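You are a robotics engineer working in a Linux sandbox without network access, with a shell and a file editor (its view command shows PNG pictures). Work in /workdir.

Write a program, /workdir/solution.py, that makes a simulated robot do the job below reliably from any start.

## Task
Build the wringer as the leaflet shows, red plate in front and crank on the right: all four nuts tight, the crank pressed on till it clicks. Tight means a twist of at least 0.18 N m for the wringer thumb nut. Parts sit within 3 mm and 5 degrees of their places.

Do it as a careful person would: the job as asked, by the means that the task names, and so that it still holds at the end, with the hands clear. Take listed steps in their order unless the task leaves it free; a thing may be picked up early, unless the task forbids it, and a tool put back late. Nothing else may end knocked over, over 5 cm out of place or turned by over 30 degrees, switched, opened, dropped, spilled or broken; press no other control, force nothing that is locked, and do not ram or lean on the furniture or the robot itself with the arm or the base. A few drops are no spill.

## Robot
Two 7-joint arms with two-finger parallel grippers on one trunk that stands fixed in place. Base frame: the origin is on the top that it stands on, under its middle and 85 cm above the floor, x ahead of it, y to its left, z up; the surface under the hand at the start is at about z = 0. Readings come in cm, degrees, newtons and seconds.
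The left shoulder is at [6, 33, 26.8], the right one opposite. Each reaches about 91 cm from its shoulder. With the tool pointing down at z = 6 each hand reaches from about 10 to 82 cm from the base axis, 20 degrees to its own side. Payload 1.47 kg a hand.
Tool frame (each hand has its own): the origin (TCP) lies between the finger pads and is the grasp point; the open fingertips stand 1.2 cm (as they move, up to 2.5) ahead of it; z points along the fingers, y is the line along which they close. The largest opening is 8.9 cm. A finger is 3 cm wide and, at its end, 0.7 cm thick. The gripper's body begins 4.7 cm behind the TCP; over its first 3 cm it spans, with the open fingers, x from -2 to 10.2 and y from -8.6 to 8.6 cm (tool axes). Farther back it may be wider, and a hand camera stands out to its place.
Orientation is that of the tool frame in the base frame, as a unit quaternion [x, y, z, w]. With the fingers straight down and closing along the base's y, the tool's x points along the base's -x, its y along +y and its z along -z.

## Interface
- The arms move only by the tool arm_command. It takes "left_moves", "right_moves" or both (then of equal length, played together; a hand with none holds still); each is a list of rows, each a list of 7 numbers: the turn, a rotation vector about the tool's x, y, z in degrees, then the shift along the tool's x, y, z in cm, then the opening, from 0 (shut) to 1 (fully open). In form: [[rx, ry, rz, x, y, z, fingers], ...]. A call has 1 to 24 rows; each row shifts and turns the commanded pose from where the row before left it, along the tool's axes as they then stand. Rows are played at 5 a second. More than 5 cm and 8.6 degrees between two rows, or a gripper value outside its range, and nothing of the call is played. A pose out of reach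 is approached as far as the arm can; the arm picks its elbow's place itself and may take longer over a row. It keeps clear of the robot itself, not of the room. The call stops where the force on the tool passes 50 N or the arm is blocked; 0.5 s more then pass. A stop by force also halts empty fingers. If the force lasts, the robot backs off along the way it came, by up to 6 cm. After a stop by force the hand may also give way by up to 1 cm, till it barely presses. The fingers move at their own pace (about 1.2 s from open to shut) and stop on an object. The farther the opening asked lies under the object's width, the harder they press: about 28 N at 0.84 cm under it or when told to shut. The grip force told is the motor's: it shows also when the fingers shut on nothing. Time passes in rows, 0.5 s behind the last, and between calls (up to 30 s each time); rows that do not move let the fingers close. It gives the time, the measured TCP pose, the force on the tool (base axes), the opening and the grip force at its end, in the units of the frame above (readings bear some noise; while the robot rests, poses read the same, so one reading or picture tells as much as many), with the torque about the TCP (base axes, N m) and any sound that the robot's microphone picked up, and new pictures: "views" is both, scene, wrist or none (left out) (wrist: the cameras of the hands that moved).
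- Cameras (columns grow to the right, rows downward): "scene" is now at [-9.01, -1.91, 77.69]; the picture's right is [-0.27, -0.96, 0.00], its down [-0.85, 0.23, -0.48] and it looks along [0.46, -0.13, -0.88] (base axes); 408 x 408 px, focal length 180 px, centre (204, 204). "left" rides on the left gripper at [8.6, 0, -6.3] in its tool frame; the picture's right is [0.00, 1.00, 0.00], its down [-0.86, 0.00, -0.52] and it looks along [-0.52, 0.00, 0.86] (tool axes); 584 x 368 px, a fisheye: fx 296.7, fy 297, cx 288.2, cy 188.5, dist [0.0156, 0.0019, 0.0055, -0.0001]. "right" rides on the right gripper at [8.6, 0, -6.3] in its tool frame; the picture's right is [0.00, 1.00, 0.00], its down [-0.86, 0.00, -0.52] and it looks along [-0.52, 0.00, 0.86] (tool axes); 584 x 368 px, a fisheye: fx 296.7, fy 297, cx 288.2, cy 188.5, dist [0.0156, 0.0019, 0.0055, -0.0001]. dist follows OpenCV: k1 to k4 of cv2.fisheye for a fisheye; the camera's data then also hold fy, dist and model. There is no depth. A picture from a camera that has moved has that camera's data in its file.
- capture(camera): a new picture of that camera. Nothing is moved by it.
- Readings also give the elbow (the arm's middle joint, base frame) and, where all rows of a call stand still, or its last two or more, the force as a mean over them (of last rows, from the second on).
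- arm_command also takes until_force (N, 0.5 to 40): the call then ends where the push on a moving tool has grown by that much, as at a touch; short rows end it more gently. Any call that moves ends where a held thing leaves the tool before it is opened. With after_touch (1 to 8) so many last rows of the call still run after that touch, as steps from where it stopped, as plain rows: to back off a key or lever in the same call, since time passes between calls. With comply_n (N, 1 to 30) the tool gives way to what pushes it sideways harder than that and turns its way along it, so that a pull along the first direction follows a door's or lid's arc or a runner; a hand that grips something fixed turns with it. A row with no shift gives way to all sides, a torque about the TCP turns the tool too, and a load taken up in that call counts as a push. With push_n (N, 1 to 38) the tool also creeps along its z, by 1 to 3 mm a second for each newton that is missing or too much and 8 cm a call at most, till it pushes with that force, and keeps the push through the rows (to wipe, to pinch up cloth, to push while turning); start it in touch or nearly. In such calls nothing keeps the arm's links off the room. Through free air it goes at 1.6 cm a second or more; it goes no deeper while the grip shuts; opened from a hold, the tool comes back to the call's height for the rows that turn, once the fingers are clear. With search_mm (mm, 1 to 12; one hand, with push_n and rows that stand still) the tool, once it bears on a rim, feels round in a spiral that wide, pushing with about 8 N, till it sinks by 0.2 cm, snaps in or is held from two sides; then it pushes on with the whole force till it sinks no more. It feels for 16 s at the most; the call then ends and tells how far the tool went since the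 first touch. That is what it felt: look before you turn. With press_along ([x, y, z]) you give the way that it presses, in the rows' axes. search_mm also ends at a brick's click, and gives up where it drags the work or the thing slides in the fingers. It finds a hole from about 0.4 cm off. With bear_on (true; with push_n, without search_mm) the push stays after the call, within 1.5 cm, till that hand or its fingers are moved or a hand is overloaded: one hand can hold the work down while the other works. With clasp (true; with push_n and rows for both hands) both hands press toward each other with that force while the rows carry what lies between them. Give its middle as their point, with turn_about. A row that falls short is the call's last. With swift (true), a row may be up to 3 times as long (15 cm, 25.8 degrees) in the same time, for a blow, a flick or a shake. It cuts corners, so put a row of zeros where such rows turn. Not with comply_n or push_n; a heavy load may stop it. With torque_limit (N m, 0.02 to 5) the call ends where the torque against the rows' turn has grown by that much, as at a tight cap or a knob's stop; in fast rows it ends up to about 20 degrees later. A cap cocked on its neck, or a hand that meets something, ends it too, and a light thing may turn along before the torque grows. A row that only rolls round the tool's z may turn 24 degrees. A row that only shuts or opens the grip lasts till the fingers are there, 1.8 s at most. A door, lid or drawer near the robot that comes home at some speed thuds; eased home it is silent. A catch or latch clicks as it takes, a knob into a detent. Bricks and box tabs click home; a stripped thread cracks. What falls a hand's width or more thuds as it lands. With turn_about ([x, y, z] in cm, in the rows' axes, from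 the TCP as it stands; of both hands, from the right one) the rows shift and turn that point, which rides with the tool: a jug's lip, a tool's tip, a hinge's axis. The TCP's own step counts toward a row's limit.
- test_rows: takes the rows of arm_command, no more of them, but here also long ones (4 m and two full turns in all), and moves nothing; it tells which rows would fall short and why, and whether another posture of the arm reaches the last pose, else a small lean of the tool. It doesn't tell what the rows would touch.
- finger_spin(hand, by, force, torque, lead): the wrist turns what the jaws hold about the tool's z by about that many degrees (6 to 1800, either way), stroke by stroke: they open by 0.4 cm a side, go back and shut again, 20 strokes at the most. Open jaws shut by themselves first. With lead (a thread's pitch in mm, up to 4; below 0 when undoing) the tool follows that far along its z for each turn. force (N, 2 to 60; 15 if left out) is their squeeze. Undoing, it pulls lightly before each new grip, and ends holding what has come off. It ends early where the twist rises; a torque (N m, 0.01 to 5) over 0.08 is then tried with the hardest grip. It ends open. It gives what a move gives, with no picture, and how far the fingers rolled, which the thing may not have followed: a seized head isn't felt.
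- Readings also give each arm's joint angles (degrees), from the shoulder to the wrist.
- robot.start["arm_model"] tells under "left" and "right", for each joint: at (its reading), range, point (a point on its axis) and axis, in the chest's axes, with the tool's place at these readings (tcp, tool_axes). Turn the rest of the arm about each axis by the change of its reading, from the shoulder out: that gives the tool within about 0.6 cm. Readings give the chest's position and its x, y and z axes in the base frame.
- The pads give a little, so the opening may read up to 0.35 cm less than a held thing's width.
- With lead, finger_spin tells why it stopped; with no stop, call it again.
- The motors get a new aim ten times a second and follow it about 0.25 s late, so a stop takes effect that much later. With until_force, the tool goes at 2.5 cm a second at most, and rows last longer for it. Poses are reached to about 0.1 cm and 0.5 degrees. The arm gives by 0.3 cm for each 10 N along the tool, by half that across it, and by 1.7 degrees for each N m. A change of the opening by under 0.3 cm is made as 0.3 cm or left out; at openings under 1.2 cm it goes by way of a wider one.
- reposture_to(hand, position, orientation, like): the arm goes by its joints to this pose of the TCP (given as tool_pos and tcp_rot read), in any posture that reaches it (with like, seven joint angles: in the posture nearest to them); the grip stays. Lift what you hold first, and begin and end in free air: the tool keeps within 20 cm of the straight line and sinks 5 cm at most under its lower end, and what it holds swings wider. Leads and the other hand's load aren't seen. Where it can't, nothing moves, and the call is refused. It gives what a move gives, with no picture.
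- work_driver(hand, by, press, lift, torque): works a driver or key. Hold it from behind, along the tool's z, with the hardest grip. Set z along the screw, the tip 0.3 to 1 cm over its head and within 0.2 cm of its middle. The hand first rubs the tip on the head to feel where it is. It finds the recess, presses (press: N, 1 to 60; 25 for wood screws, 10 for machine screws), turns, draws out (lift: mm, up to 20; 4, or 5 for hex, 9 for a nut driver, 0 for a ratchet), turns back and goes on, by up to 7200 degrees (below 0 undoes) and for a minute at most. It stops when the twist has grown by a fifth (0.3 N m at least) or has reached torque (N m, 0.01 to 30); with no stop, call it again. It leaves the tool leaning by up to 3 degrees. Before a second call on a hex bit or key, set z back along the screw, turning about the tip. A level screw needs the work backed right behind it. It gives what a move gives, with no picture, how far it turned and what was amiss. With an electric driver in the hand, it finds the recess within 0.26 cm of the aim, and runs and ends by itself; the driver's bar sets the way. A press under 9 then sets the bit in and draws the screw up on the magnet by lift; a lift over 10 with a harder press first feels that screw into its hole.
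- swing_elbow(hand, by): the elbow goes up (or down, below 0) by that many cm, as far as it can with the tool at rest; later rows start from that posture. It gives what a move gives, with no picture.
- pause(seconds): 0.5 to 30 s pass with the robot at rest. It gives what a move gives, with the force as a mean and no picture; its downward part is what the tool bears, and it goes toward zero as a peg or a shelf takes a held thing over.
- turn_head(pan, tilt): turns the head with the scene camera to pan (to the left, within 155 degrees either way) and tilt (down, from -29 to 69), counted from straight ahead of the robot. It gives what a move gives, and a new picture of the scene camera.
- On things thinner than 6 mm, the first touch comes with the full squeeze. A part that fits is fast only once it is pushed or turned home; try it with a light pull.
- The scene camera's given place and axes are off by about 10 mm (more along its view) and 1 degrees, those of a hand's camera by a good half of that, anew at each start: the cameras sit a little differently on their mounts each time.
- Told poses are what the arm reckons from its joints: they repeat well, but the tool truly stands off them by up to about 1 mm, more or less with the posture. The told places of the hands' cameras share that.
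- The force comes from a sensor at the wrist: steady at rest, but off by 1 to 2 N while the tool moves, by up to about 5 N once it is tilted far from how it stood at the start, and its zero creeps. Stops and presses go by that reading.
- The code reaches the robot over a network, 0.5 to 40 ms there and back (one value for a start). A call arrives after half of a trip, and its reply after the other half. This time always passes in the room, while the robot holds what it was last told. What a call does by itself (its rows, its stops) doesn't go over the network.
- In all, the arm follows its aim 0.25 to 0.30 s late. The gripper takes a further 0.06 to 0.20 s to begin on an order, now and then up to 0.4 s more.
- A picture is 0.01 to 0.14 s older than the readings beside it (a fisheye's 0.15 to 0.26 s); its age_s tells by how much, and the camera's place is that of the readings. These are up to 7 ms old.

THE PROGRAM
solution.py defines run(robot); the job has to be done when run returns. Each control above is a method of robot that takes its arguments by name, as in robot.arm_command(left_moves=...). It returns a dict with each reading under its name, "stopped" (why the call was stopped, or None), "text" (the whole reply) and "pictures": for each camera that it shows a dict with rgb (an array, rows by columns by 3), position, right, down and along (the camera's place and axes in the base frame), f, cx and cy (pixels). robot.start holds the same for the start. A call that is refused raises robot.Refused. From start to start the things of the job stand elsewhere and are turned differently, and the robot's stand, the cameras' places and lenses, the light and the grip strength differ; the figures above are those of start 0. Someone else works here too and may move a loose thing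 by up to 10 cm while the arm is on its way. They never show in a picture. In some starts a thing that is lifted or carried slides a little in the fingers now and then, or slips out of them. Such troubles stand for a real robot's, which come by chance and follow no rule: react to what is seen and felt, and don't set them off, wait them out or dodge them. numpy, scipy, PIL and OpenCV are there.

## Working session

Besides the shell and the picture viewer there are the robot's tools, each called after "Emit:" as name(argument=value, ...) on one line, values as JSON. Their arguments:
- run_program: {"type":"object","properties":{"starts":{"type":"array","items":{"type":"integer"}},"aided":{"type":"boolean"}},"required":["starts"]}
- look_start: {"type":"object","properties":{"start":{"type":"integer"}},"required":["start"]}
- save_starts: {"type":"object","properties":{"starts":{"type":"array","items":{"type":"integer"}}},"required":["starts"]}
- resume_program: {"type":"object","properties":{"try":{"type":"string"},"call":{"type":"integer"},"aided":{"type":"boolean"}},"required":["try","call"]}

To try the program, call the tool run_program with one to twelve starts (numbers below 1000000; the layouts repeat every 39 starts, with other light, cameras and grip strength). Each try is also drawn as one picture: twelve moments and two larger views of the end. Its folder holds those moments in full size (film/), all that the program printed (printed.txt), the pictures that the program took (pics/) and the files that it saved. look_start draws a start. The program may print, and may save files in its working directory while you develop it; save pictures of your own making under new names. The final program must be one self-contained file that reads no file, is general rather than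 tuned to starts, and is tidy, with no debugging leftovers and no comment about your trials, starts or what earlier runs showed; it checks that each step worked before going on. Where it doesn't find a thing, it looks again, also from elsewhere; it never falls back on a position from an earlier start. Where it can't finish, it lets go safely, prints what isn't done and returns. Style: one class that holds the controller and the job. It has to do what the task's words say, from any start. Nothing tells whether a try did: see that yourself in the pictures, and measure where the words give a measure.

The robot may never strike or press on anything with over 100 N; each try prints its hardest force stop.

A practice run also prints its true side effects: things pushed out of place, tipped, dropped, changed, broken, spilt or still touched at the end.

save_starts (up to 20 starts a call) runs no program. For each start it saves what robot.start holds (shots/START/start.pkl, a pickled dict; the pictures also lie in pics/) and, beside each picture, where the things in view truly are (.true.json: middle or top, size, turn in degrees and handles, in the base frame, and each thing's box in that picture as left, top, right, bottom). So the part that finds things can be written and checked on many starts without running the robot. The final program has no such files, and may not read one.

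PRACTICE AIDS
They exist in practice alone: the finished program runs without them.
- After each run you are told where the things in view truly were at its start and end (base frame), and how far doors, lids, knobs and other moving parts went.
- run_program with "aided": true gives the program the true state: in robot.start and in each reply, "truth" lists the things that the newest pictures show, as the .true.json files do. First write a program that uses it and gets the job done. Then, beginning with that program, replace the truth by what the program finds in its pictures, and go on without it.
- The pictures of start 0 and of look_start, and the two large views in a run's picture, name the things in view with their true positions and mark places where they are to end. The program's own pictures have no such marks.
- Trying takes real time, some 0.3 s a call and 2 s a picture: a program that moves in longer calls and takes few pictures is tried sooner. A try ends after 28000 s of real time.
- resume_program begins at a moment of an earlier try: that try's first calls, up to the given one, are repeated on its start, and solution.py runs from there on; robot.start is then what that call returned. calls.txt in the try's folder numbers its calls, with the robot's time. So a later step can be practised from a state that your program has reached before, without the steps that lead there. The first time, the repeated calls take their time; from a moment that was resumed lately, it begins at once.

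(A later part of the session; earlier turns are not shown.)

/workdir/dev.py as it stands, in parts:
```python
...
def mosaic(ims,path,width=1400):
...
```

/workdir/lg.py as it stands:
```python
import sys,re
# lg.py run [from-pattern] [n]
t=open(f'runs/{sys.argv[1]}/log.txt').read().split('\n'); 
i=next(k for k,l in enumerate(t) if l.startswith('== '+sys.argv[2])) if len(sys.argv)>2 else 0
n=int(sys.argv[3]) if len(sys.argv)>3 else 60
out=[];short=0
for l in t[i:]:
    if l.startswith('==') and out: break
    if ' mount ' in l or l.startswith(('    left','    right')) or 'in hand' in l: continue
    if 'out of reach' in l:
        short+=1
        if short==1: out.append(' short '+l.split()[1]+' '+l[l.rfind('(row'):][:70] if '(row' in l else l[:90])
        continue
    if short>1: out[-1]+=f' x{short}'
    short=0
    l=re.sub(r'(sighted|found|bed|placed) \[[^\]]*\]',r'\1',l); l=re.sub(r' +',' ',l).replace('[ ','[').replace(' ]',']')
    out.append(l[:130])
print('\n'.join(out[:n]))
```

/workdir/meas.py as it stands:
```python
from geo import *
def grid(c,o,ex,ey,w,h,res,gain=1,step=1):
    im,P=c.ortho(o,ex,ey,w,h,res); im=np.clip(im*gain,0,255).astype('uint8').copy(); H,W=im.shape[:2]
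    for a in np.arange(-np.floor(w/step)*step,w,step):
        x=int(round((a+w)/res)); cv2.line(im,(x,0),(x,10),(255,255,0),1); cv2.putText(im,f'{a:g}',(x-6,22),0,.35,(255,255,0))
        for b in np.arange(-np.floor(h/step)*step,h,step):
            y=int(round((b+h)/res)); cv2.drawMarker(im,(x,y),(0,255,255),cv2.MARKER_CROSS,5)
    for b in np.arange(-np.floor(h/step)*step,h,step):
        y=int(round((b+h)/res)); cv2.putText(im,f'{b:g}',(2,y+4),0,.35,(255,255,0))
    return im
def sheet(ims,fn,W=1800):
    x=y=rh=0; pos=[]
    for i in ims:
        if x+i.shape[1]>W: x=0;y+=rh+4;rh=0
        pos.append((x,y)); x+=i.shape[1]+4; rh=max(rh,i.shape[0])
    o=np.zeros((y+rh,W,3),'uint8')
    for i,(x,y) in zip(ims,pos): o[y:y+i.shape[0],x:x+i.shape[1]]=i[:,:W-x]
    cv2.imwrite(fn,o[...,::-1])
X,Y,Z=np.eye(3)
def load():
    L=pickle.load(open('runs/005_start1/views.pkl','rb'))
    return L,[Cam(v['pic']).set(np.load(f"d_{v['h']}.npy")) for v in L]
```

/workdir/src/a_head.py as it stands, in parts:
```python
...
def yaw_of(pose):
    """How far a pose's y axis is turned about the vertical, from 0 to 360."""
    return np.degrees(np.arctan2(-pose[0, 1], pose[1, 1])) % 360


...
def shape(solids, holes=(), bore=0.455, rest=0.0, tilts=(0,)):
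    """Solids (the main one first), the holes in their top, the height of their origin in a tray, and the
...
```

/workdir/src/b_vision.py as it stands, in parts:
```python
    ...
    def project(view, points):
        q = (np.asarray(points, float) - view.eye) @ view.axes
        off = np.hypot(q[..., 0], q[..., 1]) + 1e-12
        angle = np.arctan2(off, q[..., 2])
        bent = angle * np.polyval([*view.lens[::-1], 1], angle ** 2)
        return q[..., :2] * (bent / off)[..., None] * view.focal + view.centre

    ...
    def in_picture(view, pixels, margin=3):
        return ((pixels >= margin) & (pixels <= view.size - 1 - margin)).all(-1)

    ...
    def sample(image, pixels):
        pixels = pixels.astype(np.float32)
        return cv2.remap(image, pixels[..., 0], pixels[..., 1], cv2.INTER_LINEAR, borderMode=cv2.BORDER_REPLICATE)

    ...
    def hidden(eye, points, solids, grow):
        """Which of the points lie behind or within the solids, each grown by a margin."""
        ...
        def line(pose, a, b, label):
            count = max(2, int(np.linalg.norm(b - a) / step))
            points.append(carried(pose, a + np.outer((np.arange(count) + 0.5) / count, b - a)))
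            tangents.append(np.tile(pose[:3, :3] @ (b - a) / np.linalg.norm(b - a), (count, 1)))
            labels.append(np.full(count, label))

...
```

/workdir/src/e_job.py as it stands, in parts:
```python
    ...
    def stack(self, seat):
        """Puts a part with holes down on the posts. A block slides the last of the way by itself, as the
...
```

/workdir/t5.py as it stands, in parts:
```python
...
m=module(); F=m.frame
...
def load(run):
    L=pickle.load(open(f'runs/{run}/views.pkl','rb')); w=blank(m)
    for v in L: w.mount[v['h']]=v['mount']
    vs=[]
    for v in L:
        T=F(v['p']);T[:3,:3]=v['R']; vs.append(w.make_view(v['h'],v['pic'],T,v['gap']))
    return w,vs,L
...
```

```bash
cd /workdir; python lg.py 021_start55 "18 crank" 60; echo ------; python lg.py 021_start60 "18 crank" 70
```

```text
== 18 crank [0. -13.9 9.33] call 1108 t 3123.9 real 5454
 [1108|v188] grip right True 2.17 0 [29.73 -47.63 3.39] 89.62 179.99 1.0
 [1112|v189] found e0.73 h0.00 t0.82 s0.97 [-0.02 0.01 0.]
 [1118|v189] gripped right 2.2 [0.01 -0.06 0.01] [0.4 -0.1 -0.5]
 [text] 1121 heard: thud
dropped crank 6 11 [30.59 -38.8 22.16] call 1122
Trying again: test drop.
 [1143|v197] sighted e0.81 h0.00 t0.94 s1.00 154.2 [25.02 -59.82 1.53] 0.0
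 [1143|v197] grip right False 7.95 -8.0 [27.56 -58.16 2.36] 138.78 172.0 1.0
 [1147|v198] found e0.74 h0.00 t0.86 s1.00 [-0.12 0.03 -0.01]
 [1155|v198] gripped right 7.96 [0. 0.02 -0.02] [0.2 -0.6 -0.4]
 [1158|v198] above [49.2 -3.9 -11.8 112. -7.4 76.7 -51.] -0.5 [42.49 -8.62 1.98]
 [1163|v198] set down -8.0 [-0.02 -0.02 0.97] [0.1 -0.8 -0.4] [45.5 17.5 -9.5 131.1 -6. 36.4 -49.1]
 [1175|v201] sighted e0.77 h0.00 t0.85 s1.00 180.56 [45.44 -9.37 1.26] 9.97
 [1175|v201] grip right False 7.95 1.96 [42.55 -8.46 1.93] 267.93 172.0 -0.5
 [1183|v201] gripped right 7.68 [0.08 0.12 1.27] [-2.2 -1.2 5.7]
 [stop] 1184 stopped in row 4 (right hand): the held thing left the tool
Trying again: the crank slipped out of the fingers.
 [1196|v205] sighted e0.78 h0.00 t0.84 s1.00 168.9 [46.01 -9.68 1.19] 8.8
 [1196|v205] grip right False 7.95 -19.21 [43.07 -9.84 2.21] 266.03 152.0 -0.15
 [1204|v205] gripped right 7.96 [-0.01 0.09 0.86] [-0.2 -1.7 2.8]
 [stop] 1206 stopped in row 6 (right hand): the held thing left the tool
 [text] 1206 heard: thud
Trying again: the crank slipped out of the fingers.
 [1250|v218] sighted e0.58 h0.00 t0.63 s0.32 36.2 [36.37 -1.25 1.72] 6.0
 [1260|v221] sighted e0.51 h0.00 t0.76 s0.60 49.54 [36.61 -0.89 3.44] 8.23
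 [1322|v239] sighted e0.29 h0.00 t0.00 s0.53 -43.13 [32.67 -7.23 3.56] 138.96
 [1382|v257] grip right False 7.93 -1.13 [33.7 -0.12 3.93] 270.06 172.0 -1.0
Trying again: the right hand met something on its way.
 [1407|v264] sighted e0.73 h0.00 t0.77 s0.26 37.83 [36.07 -1.29 1.53] 0.0
 [1407|v264] grip right False 2.06 -28 [36.22 -1.29 3.52] 179.61 152.0 -0.5
Trying again: the right hand met something on its way.
 [1421|v268] sighted e0.45 h0.00 t0.82 s0.56 38.52 [35.79 -0.89 3.36] 8.07
 [1431|v271] sighted e0.27 h0.00 t0.00 s0.58 -53.06 [32.79 -8.1 3.49] 92.05
 [1575|v313] grip right False 7.91 -22.7 [32.88 -1.35 4.19] 269.82 152.0 -1.0
Trying again: the right hand met something on its way.
 [1601|v320] sighted e0.58 h0.00 t0.72 s0.61 49.08 [36.87 -0.83 4.25] 20.2
 [1611|v323] sighted e0.67 h0.00 t0.76 s0.14 7.63 [33.29 -8.36 2.59] 0.0
 [1642|v332] sighted e0.08 h0.00 t0.00 s1.00 -122.92 [36.13 2.35 2.84] 39.55
 [1755|v365] grip right False 2.57 -28 [36.82 -0.84 5.87] 181.32 152.0 -0.5
Trying again: the right hand met something on its way.
 [1780|v372] sighted e0.54 h0.00 t0.84 s0.51 33.95 [35.79 -0.81 3.53] 13.77
 [1844|v390] sighted e0.23 h0.00 t0.00 s0.59 -60.57 [32.97 -7.8 3.58] 89.98
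 [1924|v414] grip right False 7.71 -14.7 [33.01 -1.73 4.09] 92.69 172.0 -1.0
Trying again: the right hand met something on its way.
 [1941|v418] sighted e0.48 h0.00 t0.84 s0.55 40.16 [35.69 -0.86 3.55] 9.24
 [1961|v424] sighted e0.30 h0.00 t0.00 s0.55 -43.38 [33.35 -7.49 2.91] 7.58
 [1961|v424] sighted e0.48 h0.00 t0.84 s0.55 40.16 [35.69 -0.86 3.55] 9.24
 [1971|v427] sighted e0.77 h0.00 t0.53 s1.00 147.5 [45.24 -3.15 0.85] 90.64
 [1971|v427] grip right False 2.11 -8 [46.22 -3.18 2.81] 178.26 172.0 -0.5
 [1982|v427] gripped right 2.2 [0.01 0.1 -0.09] [-0.5 -0.6 0.7]
 [1985|v427] above [25.3 -1.3 4.8 108.8 4.2 79.4 28.5] 1.0 [43.41 -9.43 3.01]
 [1991|v427] set down -8 [-0.05 0.03 0.96] [0. -0.3 -1.2] [29.2 17.3 1.7 128.4 5. 40.9 26.7]
 [2023|v436] sighted e0.58 h0.00 t0.39 s0.23 4.34 [33.8 -7.69 2.62] 44.83
 [2023|v436] sighted e0.48 h0.00 t0.76 s0.57 44.74 [36.38 -1.11 3.15] 3.94
 [2023|v436] sighted e0.74 h0.00 t0.68 s1.00 132.61 [42.4 -9.4 1.41] 90.44
 [2023|v436] grip right False 2.11 -8 [43.32 -9.38 2.89] 181.21 172.0 1.0
 [2032|v436] gripped right 2.2 [-0.11 0.05 -0.11] [0.2 -0.5 -0.5]
Not finished: the crank could not be put in place. Still to be fitted: crank.
 [2035|v436] above [23.3 -1.6 7. 108.9 4. 79.6 28.8] 1.0 [43.23 -9.44 2.81]
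------
== 18 crank [0. -13.9 9.33] call 1251 t 3464.7 real 5749
 [1251|v213] grip right True 2.17 0 [29.61 -47.77 3.39] 90.16 179.99 1.0
 [1255|v214] found e0.75 h0.00 t0.82 s0.97 [0.2 0.25 -0.]
 [1259|v214] gripped right 2.2 [0.01 0.01 -0.] [-0.7 0.2 -0.2]
 [text] 1262 heard: thud
dropped crank 10 11 [32.33 -29.59 22.23] call 1263
Trying again: test drop.
 [1268|v217] bed e0.69 h0.00 t0.00 s0.20
 [1268|v217] placed e0.29 h0.00 t0.00 s1.00
 [1271|v218] bed e0.81 h0.00 t0.26 s0.62
 [1271|v218] placed e0.45 h0.00 t0.00 s1.00
 [1274|v219] bed e0.64 h0.00 t0.06 s0.30
 [1274|v219] placed e0.34 h0.00 t0.00 s1.00
 [1283|v222] sighted e0.17 h0.00 t0.00 s0.87 -119.63 [32.39 -28.04 9.04] 2.05
 [1293|v225] sighted e0.49 h0.00 t0.56 s0.66 25.91 [34.12 -27.64 3.29] 1.68
 [1342|v240] sighted e0.45 h0.00 t0.23 s0.49 25.01 [27.8 -21.28 1.68] 5.15
 [1352|v243] sighted e0.20 h0.00 t0.00 s0.52 -57.67 [32.88 -7.42 3.94] 43.36
 [1412|v261] sighted e0.57 h0.00 t0.79 s0.55 65.23 [35.64 -0.28 4.37] 7.05
 [1433|v267] grip right False 7.95 -21.39 [32.71 -0.62 5.42] 269.79 152.0 -0.5
 [1441|v267] gripped right 7.6 [-0.5 0.23 1.04] [-9.4 0.1 4.2]
 [stop] 1443 stopped in row 3 (right hand): the held thing left the tool
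Trying again: the crank slipped out of the fingers.
 [1457|v271] sighted e0.79 h0.00 t0.88 s0.59 115.41 [36.8 0.29 1.64] 6.69
 [1457|v271] grip left False 7.91 -11.4 [33.9 -0.51 2.14] 90.51 172.0 -1.0
Trying again: the left hand met something on its way.
 [1474|v275] sighted e0.73 h0.00 t0.88 s0.61 116.47 [36.82 0.23 1.55] 9.68
 [1474|v275] grip left False 7.92 -0.06 [33.9 0.96 2.05] 270.98 172.0 -1.0
Trying again: the left hand met something on its way.
 [1491|v279] sighted e0.79 h0.00 t0.94 s0.54 119.91 [36.45 0.16 1.27] 9.2
 [1491|v279] grip left False 7.93 -28 [33.54 0.53 2.22] 90.68 152.0 -1.0
Trying again: the left hand met something on its way.
 [1508|v283] sighted e0.77 h0.00 t0.87 s0.61 123.75 [36.81 0.21 1.63] 10.38
 [1508|v283] grip left False 2.33 -8 [37.72 0.23 3.04] 180.94 172.0 -1.0
Trying again: the left hand met something on its way.
 [1528|v287] sighted e0.75 h0.00 t0.88 s0.55 102.83 [36.52 0.25 1.6] 7.43
 [1528|v287] grip left False 2.3 -28 [36.48 0.25 3.23] 180.3 152.0 -1.0
Trying again: the left hand met something on its way.
 [1545|v291] sighted e0.70 h0.00 t0.88 s0.57 97.53 [36.49 0.25 1.63] 7.42
 [1545|v291] grip left False 2.29 -8 [35.59 0.24 3.03] 0.4 172.0 -1.0
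Trying again: the left hand met something on its way.
 [1563|v295] sighted e0.74 h0.00 t0.87 s0.56 106.43 [36.56 0.25 1.64] 7.71
 [1563|v295] grip left False 2.29 -28 [36.6 0.25 3.27] 0.51 152.0 -1.0
Trying again: the left hand met something on its way.
 [1582|v299] sighted e0.73 h0.00 t0.89 s0.60 112.76 [36.51 0.29 1.78] 10.48
 [1582|v299] grip left False 7.9 -15.99 [33.63 -0.54 2.29] 91.15 172.0 -1.0
Trying again: the left hand met something on its way.
 [1599|v303] sighted e0.77 h0.00 t0.88 s0.61 123.67 [36.75 0.28 1.57] 10.28
 [1599|v303] grip left False 7.91 -0.27 [33.84 0.99 2.07] 271.24 172.0 -1.0
Trying again: the left hand met something on its way.
Not finished: the crank could not be put in place. Still to be fitted: crank.
```

```bash
cd /workdir; ls runs/021_start55 runs/021_start55/film | head -60; cat t19.py; cat dev.py | head -60
```

```text
runs/021_start55:
calls.txt
film
film.png
log.txt
pics
printed.txt
solution.py
state_0.pkl
state_1.pkl
state_10.pkl
state_11.pkl
state_12.pkl
state_13.pkl
state_14.pkl
state_15.pkl
state_16.pkl
state_17.pkl
state_18.pkl
state_2.pkl
state_3.pkl
state_4.pkl
state_5.pkl
state_6.pkl
state_7.pkl
state_8.pkl
state_9.pkl
state_drop0.pkl
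state_drop16.pkl
state_drop17.pkl
state_drop18.pkl
state_drop2.pkl
state_drop5.pkl
state_drop6.pkl
views.pkl

runs/021_start55/film:
00_0s.png
01_103s.png
02_449s.png
03_798s.png
04_1142s.png
05_2048s.png
06_2523s.png
07_3317s.png
08_3744s.png
09_4357s.png
10_5321s.png
11_5635s.png
# t19.py run view...  overlay of logged fits on the last three views
from t5 import *
w,vs,L=load(sys.argv[1]); ims=[]
for i in map(int,sys.argv[2:]):
    for what,name,pose,_ in L[i].get('fits',[]):
        if what in('sighted','found'):
            for k in ((i-2,i-1,i) if what=='sighted' else (i,)): ims.append(overlay(w,vs[k],name,pose,4,14))
mosaic(ims,'v/a.png',1400)
# offline helpers
import numpy as np, cv2, pickle, glob, importlib, types, sys
np.set_printoptions(precision=3,suppress=True,linewidth=200)
def build(files=None):
    import os
    fs=sorted(glob.glob('/workdir/src/*.py'))
    src=''
    for f in fs:
        if f.endswith('b_vision.py') and not any(x.endswith('a_init.py') for x in fs): src+='\n\nclass WringerBuilder:\n'
        src+=open(f).read()
    return src
def module():
    m=types.ModuleType('sol'); exec(compile(build(),'sol','exec'),m.__dict__); return m
def blank(m):
    w=m.WringerBuilder.__new__(m.WringerBuilder); w.balance={}; w.mount={h:np.zeros(7) for h in m.HANDS}; w.things=[]; w.built=[]; return w
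def draw(view,fits,sc=3,crop=None,gain=1.0):
    im=cv2.resize(np.clip(view.image*gain,0,255).astype('uint8'),None,fx=sc,fy=sc,interpolation=cv2.INTER_CUBIC)
    allp=[]
    for f in fits:
        if not hasattr(f,'debug'): continue
        px,ac,miss,sharp,lab,_=f.debug; allp.append(px)
        for p,m,s in zip(px,miss,sharp):
            c=(0,255,0) if abs(m)<.5 and s>.02 else (255,255,0) if abs(m)<1.2 and s>.02 else (255,0,255)
            cv2.circle(im,tuple(int(v*8) for v in (p+.5)*sc-.5),8,c,-1,cv2.LINE_AA,3)
    if crop and allp:
        p=np.concatenate(allp); a=np.maximum(p.min(0)-crop,0).astype(int)*sc; b=(p.max(0)+crop).astype(int)*sc; im=im[a[1]:b[1],a[0]:b[0]]
    return np.ascontiguousarray(im[::-1,::-1])
from meas import sheet
def overlay(w,view,name,pose,sc=5,pad=12,around=()):
    tr=w.trace(view,name,pose,[pose],around); px=tr.pixels
    if not len(px): return np.zeros((10,10,3),'uint8')
    im=cv2.resize(np.clip(view.image,0,255).astype('uint8'),None,fx=sc,fy=sc,interpolation=cv2.INTER_CUBIC); raw=im.copy()
    for p in px: cv2.circle(im,tuple(int(v*8) for v in (p+.5)*sc-.5),10,(0,255,0),-1,cv2.LINE_AA,3)
    a=np.maximum(px.min(0)-pad,0).astype(int)*sc; b=(px.max(0)+pad).astype(int)*sc
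    return np.ascontiguousarray(np.hstack([x[a[1]:b[1],a[0]:b[0]][::-1,::-1] for x in (raw,im)]))
def mosaic(ims,path,width=1400):
    rows=[[]]
    for i in ims:
        if sum(x.shape[1]+4 for x in rows[-1])+i.shape[1]>width and rows[-1]: rows.append([])
        rows[-1].append(i)
    H=sum(max(x.shape[0] for x in r)+4 for r in rows); o=np.zeros((H,max(width,max(i.shape[1] for i in ims)),3),'uint8'); y=0
    for r in rows:
        x=0
        for i in r: o[y:y+i.shape[0],x:x+i.shape[1]]=i; x+=i.shape[1]+4
        y+=max(i.shape[0] for i in r)+4
    cv2.imwrite(path,o[...,::-1])
```

```bash
cd /workdir; cat > pv.py <<'E'
# pv.py run:view ...   mosaic of raw views (upright)
from t5 import *
ims=[];cache={}
for a in sys.argv[1:]:
    r,i=a.split(':')
    if r not in cache: cache[r]=pickle.load(open(f'runs/{r}/views.pkl','rb'))
    im=np.asarray(cache[r][int(i)]['pic']['rgb'],'uint8'); ims.append(np.ascontiguousarray(cv2.resize(im,None,fx=1.2,fy=1.2)[::-1,::-1]))
mosaic(ims,'v/a.png',1410)
E
cat t5.py | head -30; python pv.py 021_start55:199 021_start55:201 021_start55:218 021_start60:224 021_start60:225 021_start60:261
```

```text
# offline search check over the survey pictures of several starts
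from dev import *
import json,time
m=module(); F=m.frame
NAMES={'wringer bed':'bed','bearing block':'block','blue spring':'spring','pressure plate':'plate','black roller':'black roller','cream roller':'cream roller','white drip pan':'pan','wringer bridge':'bridge','wringer thumb nut':'nut'}
def load(run):
    L=pickle.load(open(f'runs/{run}/views.pkl','rb')); w=blank(m)
    for v in L: w.mount[v['h']]=v['mount']
    vs=[]
    for v in L:
        T=F(v['p']);T[:3,:3]=v['R']; vs.append(w.make_view(v['h'],v['pic'],T,v['gap']))
    return w,vs,L
if __name__=='__main__':
  for s in sys.argv[1:]:
    w,vs,L=load(s); print('=====',s,w.balance)
    for n in m.SHAPES:
        if 'hole' in n: continue
        cl=[]
        for i,v in enumerate(vs):
            c=v.eye+v.axes[:,2]*(-v.eye[2]/v.axes[2,2])
            for f in w.search(v,n,c,25):
                for k in cl:
                    if m.apart(k[0][1].pose,f.pose)<1.5: k.append((i,f));break
                else: cl.append([(i,f)])
        cl.sort(key=lambda k:-len(k))
        out=[]
        for k in cl:
            P=np.array([f.pose[:3,3] for i,f in k]); 
            out.append(f"{np.median(P,0).round(2)} n{len(k)} sd{np.abs(P-np.median(P,0)).max(0).round(2)} e{np.min([f.edges for i,f in k]):.2f}/{np.max([f.edges for i,f in k]):.2f} t{np.min([f.tint for i,f in k]):.2f}" if len(k)>2 else f"({P[0][0]:.0f},{P[0][1]:.0f} n{len(k)} e{k[0][1].edges:.2f})")
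        print(n,' '.join(out))
```

View /workdir/v/a.png

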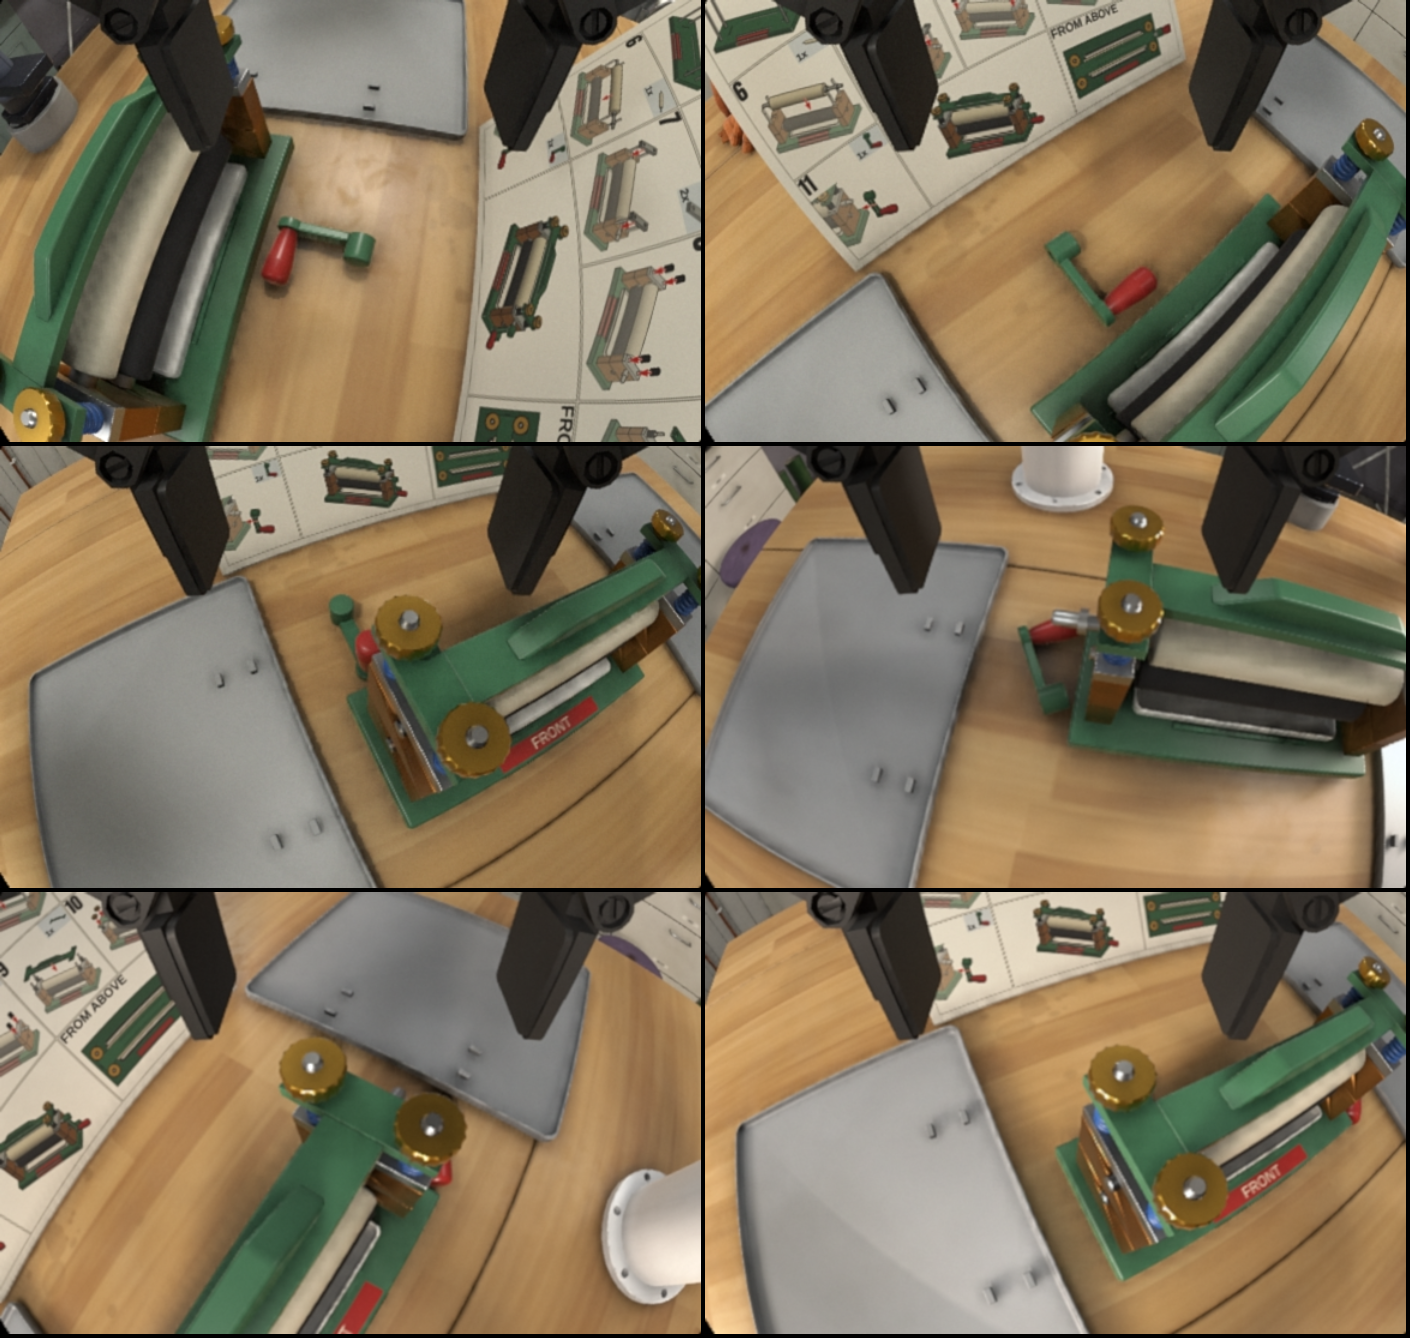

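```bash
cd /workdir; python t19.py 021_start60 261 271; tail -c 1500 runs/021_start60/printed.txt
```

```text
built 18 real 7066 ['bla3', 'spr5', 'spr5', 'cra12!'] ['Not finished: the crank could not be put in place. Still to be fitted:']
```

View /workdir/v/a.png

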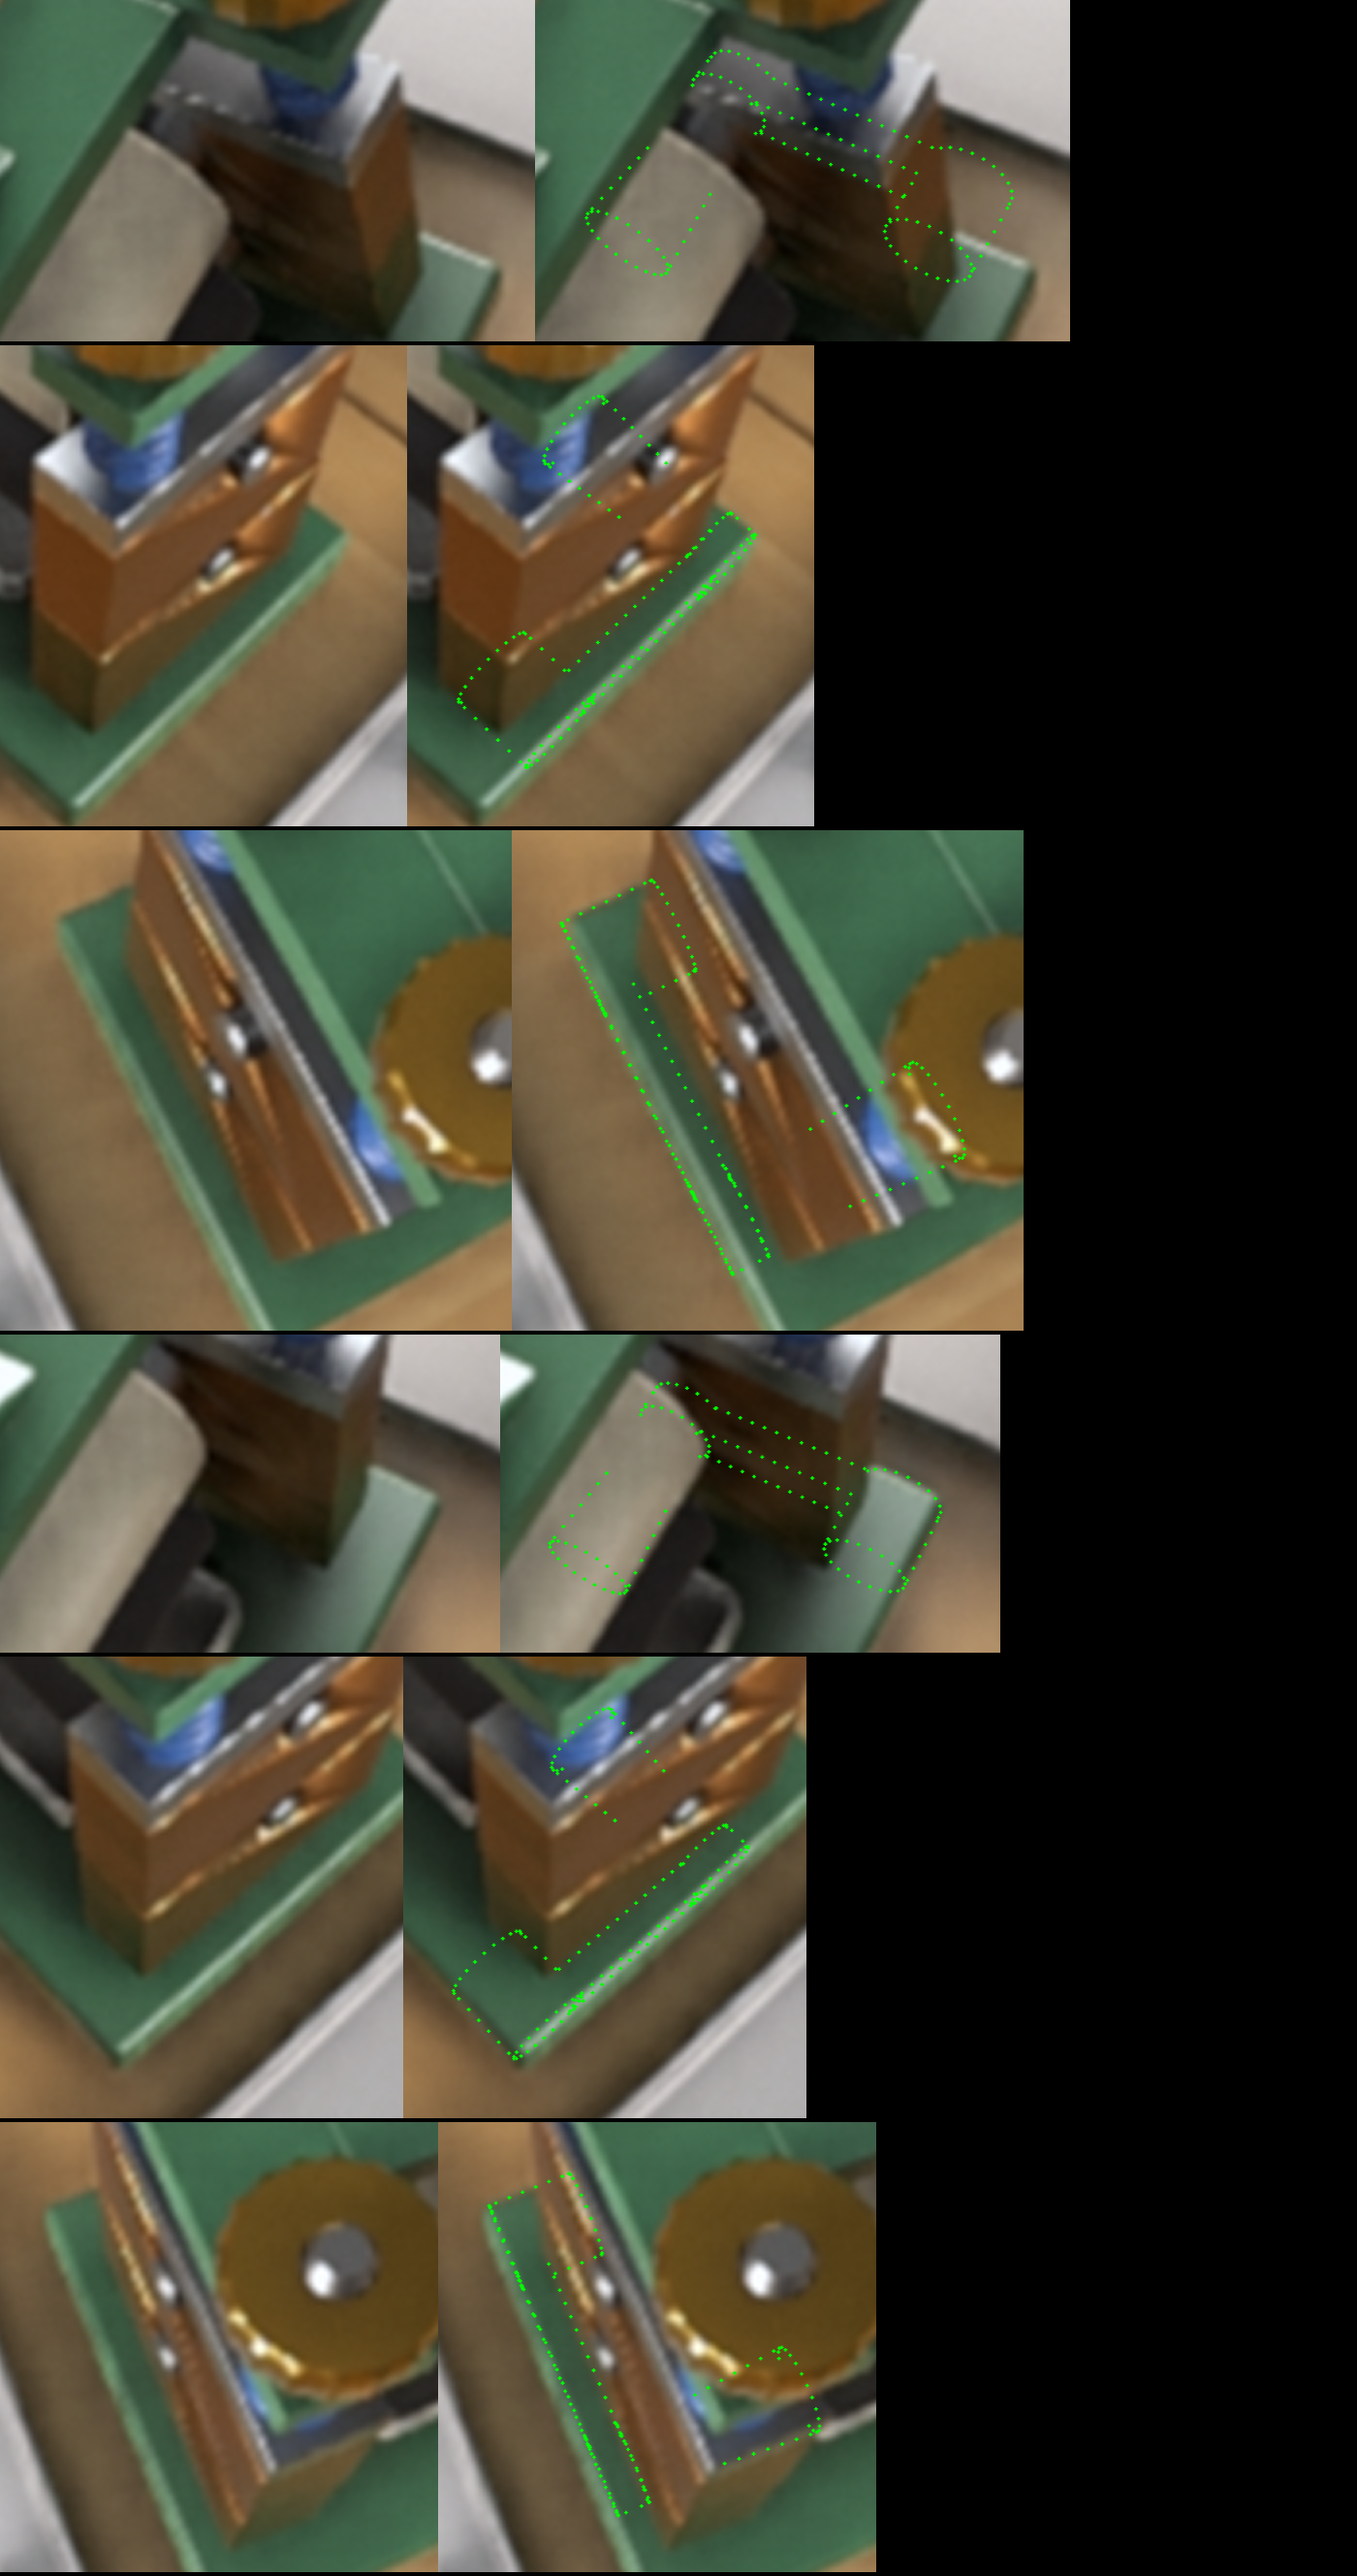

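```bash
cd /workdir; python lg.py 021_start62 "14 nut" 200 | grep -v "bed e" | head -70; python pv.py 021_start57:161 021_start57:162 021_start56:115 021_start56:116
```

```text
== 14 nut [-2.6 -11.5 13.88] call 618 t 1329.7 real 2031
 [618|v111] grip right True 2.6 0 [25.02 -49.78 3.51] 135.0 180.0 1.0
 [624|v112] found e0.92 h1.00 t1.00 s1.00 [0.01 0.21 0.]
 [632|v112] gripped right 2.68 [0.02 0.08 0.1] [-0.4 -0.3 -0.2]
 [text] 635 heard: thud
dropped nut 13 17 [28.68 -24.93 20.87] call 636
Trying again: test drop.
 [657|v120] sighted e0.95 h1.00 t1.00 s1.00 106.0 [29.09 -29.13 0.94] 0.0
 [657|v120] grip right True 2.6 0 [29.09 -29.13 3.06] 210.0 180.0 1.0
 [661|v121] found e0.93 h1.00 t1.00 s1.00 [-0.08 -0. 0.05]
Trying again: the fingers did not get down to the nut.
 [676|v125] sighted e0.94 h1.00 t1.00 s1.00 102.01 [29.1 -29.13 0.96] 0.0
 [676|v125] grip right True 2.6 0 [29.1 -29.13 3.08] 90.0 180.0 1.0
 [681|v126] found e0.76 h1.00 t1.00 s1.00 [0.06 -0.26 0.43]
 [690|v126] gripped right 0.0 [0.03 -0.06 0.31] [-1. -1.1 4.1]
Trying again: the fingers missed the nut.
 [702|v130] sighted e0.94 h1.00 t1.00 s1.00 101.92 [29.08 -29.1 0.98] 0.0
 [702|v130] grip right True 2.6 0 [29.08 -29.1 3.1] 60.0 180.0 1.0
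 [707|v131] found e0.80 h1.00 t1.00 s1.00 [-0.1 -0.28 0.41]
 [stop] 715 stopped in row 1 (right hand): the force on the tool passed its limit at 50 N (the readings are from after the stop); 
 [715|v131] gripped right 0.0 [0.23 0.04 0.31] [-0.2 -0.4 3.9]
Trying again: the fingers missed the nut.
 [727|v135] sighted e0.97 h1.00 t1.00 s1.00 108.35 [30.21 -29.38 0.97] 0.0
 [727|v135] grip right True 2.6 0 [30.21 -29.38 3.09] 120.0 180.0 0.6
 [732|v136] found e0.79 h1.00 t0.98 s1.00 [0.15 -0.22 0.42]
 [741|v136] gripped right 0.0 [0. 0.01 0.33] [-0.3 -0.1 3.2]
Trying again: the fingers missed the nut.
 [753|v140] sighted e0.95 h1.00 t1.00 s1.00 105.35 [30.09 -29.46 1.] 0.0
 [753|v140] grip right True 2.6 0 [30.09 -29.46 3.12] 300.0 180.0 0.6
 [757|v141] found e0.95 h1.00 t1.00 s1.00 [-0.06 -0.02 -0.01]
Trying again: the fingers did not get down to the nut.
 [777|v145] sighted e0.94 h1.00 t1.00 s1.00 105.0 [30.08 -29.45 0.98] 0.0
 [777|v145] grip right True 2.6 0 [30.08 -29.45 3.1] 30.0 180.0 0.6
 [782|v146] found e0.81 h1.00 t1.00 s1.00 [-0.11 -0.25 0.41]
 [790|v146] gripped right 0.0 [0.02 -0.03 0.31] [-1.2 -0.3 3.6]
Trying again: the fingers missed the nut.
 [802|v150] sighted e0.96 h1.00 t1.00 s1.00 100.7 [30.13 -29.38 0.92] 0.0
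 [802|v150] grip right True 2.6 0 [30.13 -29.38 3.04] 90.0 180.0 1.0
 [807|v151] found e0.82 h1.00 t0.99 s1.00 [0.06 -0.26 0.47]
 [816|v151] gripped right 0.0 [0.05 0.04 0.32] [-0.8 -0.6 3.7]
Trying again: the fingers missed the nut.
 [828|v155] sighted e0.94 h1.00 t1.00 s1.00 103.7 [30.22 -29.36 0.97] 0.0
 [828|v155] grip right True 2.6 0 [30.22 -29.36 3.09] 60.0 180.0 1.0
 [833|v156] found e0.79 h1.00 t1.00 s1.00 [-0. -0.26 0.42]
 [842|v156] gripped right 0.0 [0.01 0.02 0.3] [-0.9 -0.2 2.4]
Trying again: the fingers missed the nut.
 [854|v160] sighted e0.95 h1.00 t1.00 s1.00 103.99 [30.02 -29.16 0.9] 0.0
 [854|v160] grip right False 2.6 -28.0 [30.13 -29.35 3.02] 119.85 152.0 1.0
 [859|v161] found e0.83 h1.00 t0.91 s1.00 [0.33 -0.27 0.49]
 [stop] 868 stopped in row 1 (right hand): the held thing left the tool
 [868|v161] gripped right 0.0 [-0.06 0.06 0.52] [-0.1 -0.5 0.2]
Trying again: the fingers missed the nut.
 [880|v165] sighted e0.96 h1.00 t1.00 s1.00 103.82 [29.23 -28.25 0.98] 0.0
 [880|v165] grip right True 2.6 0 [29.23 -28.25 3.1] 210.0 180.0 0.3
 [884|v166] found e0.94 h1.00 t1.00 s1.00 [-0.04 0.01 0.01]
Trying again: the fingers did not get down to the nut.
 [903|v170] sighted e0.97 h1.00 t1.00 s1.00 108.92 [29.24 -28.23 0.98] 0.0
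 [903|v170] grip right True 2.6 0 [29.24 -28.23 3.1] 30.0 180.0 0.3
 [908|v171] found e0.86 h1.00 t1.00 s1.00 [0.1 -0.12 0.01]
Trying again: the fingers did not get down to the nut.
Not finished: the nut could not be put in place. Still to be fitted: nut, nut, nut, nut, crank.
```

View /workdir/v/a.png

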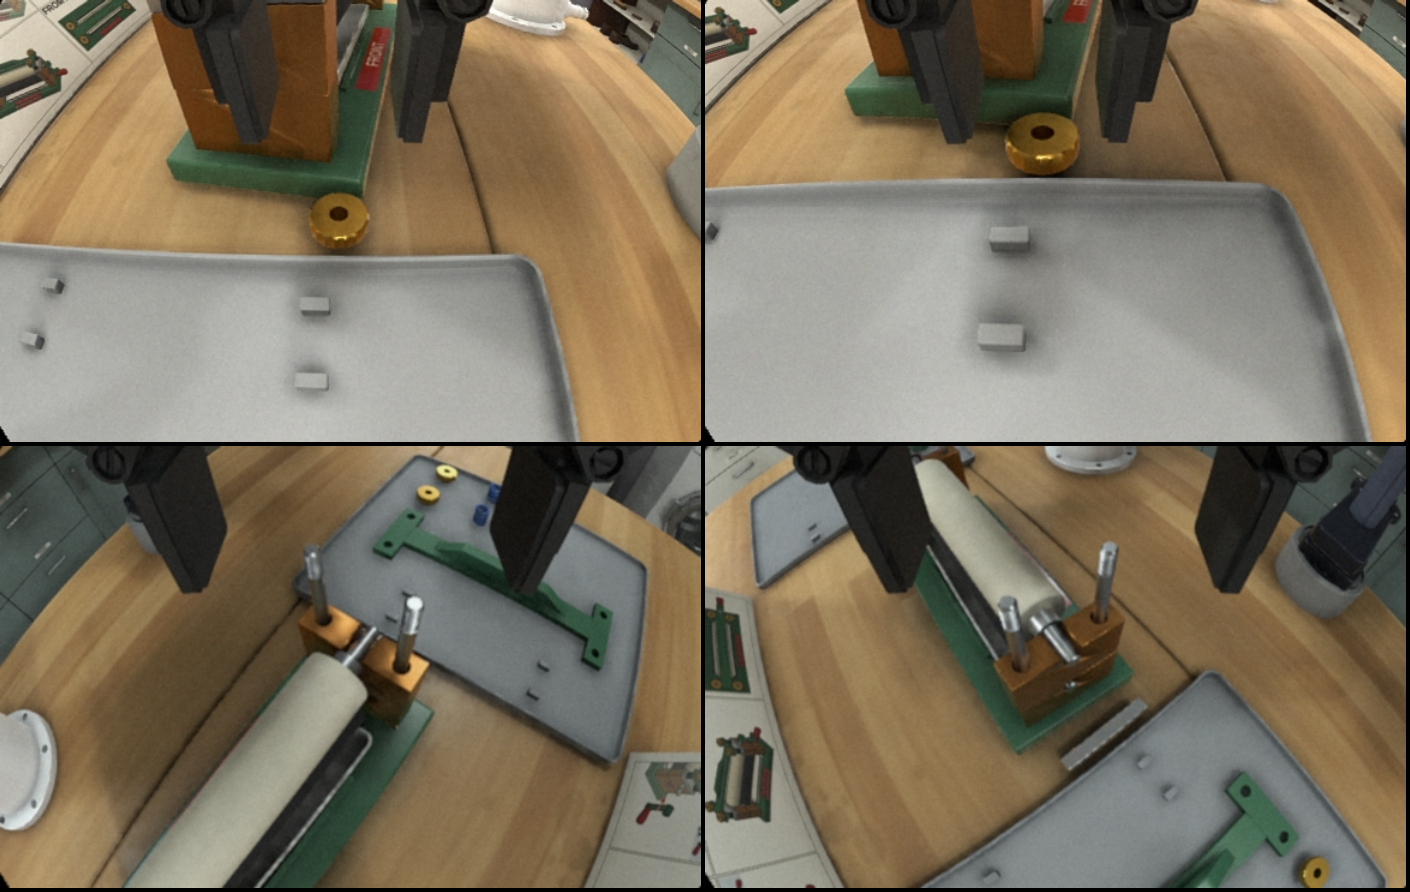

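```bash
cd /workdir; ls shots | head -50 | tr '\n' ' '; python - <<'E'
import json,glob,numpy as np
rows=[]
for d in sorted(glob.glob('shots/*'),key=lambda s:int(s.split('/')[1])):
    T={}
    for f in glob.glob(d+'/**/*.true.json',recursive=True):
        j=json.load(open(f))
        j=j if isinstance(j,list) else j.get('things',j)
        for t in j:
            T.setdefault(t['name'],t)
    if not rows: print([ (k,{a:b for a,b in v.items() if a!='name'}) for k,v in T.items() if 'tray' in k or 'bed' in k]); print(list(T))
    rows.append(1)
    out=d[6:]
    for k,v in sorted(T.items()):
        if 'tray' in k or 'bed' in k: out+=f" | {k[:10]} {[ (v[a]) for a in v if a in('middle','top','size','turn')]}"
    if len(rows)<14: print(out)
E
```

```text
0 1 10 11 12 13 14 15 16 17 18 19 2 20 21 22 23 24 25 26 27 28 29 3 30 31 32 33 34 35 36 37 38 39 4 5 6 7 8 9 [('wringer bed', {'centre': [31.3, -13.0, 7.8], 'size': [27.0, 11.0, 15.6], 'yaw': -95.0, 'tilt': 0, 'foot_top_z': [0.0, 15.6], 'box': [171, 177, 233, 221]})]
['wringer bed', 'bearing block', 'blue spring', 'pressure plate', 'black roller', 'cream roller', 'white drip pan', 'wringer bridge', 'wringer thumb nut']
0 | wringer be [[27.0, 11.0, 15.6]]
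1 | wringer be [[27.0, 11.0, 15.6]]
2 | wringer be [[27.0, 11.0, 15.6]]
3 | wringer be [[27.0, 11.0, 15.6]]
4 | wringer be [[27.0, 11.0, 15.6]]
5 | wringer be [[27.0, 11.0, 15.6]]
6 | wringer be [[27.0, 11.0, 15.6]]
7 | wringer be [[27.0, 11.0, 15.6]]
8 | wringer be [[27.0, 11.0, 15.6]]
9 | wringer be [[27.0, 11.0, 15.6]]
10 | wringer be [[27.0, 11.0, 15.6]]
11 | wringer be [[27.0, 11.0, 15.6]]
12 | wringer be [[27.0, 11.0, 15.6]]
```

```bash
cd /workdir; cat > t22.py <<'E'
# rectified top view of a run's survey
from t5 import *
ims=[]
for r in sys.argv[1:]:
    w,vs,L=load(r); n=next(i for i,l in enumerate(L) if l['bed'] is not None); bed=L[n]['bed']
    xs=np.arange(62,8,-0.2); ys=np.arange(55,-80,-0.2)
    P=np.stack(np.broadcast_arrays(xs[:,None],ys,0.8),-1); acc=[]
    for v in vs[:n]:
        px=w.project(v,P); ok=w.in_picture(v,px)&~w.hidden(v.eye,P.reshape(-1,3),v.fingers,0.3).reshape(P.shape[:2])
        im=w.sample(v.image,px); im[~ok]=np.nan; acc.append(im)
    im=np.nan_to_num(np.nanmedian(acc,0)).clip(0,255).astype('uint8')
    for y in range(-80,56,10): cv2.putText(im,str(y),(int((55-y)/0.2)-8,12),0,0.35,(255,255,0)); cv2.line(im,(int((55-y)/0.2),14),(int((55-y)/0.2),22),(255,255,0))
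    cv2.putText(im,f'{r} {bed[0,3]:.1f} {bed[1,3]:.1f} {m.yaw_of(bed):.0f}',(5,262),0,0.45,(255,255,255)); ims.append(im)
mosaic(ims,'v/a.png',1360)
E
python t22.py 021_start5{2,3,4,5,6,7} 021_start6{0,2} 2>/dev/null
```

```text
bash:  7860 Killed                     python t22.py 021_start5{2,3,4,5,6,7} 021_start6{0,2} 2> /dev/null
```

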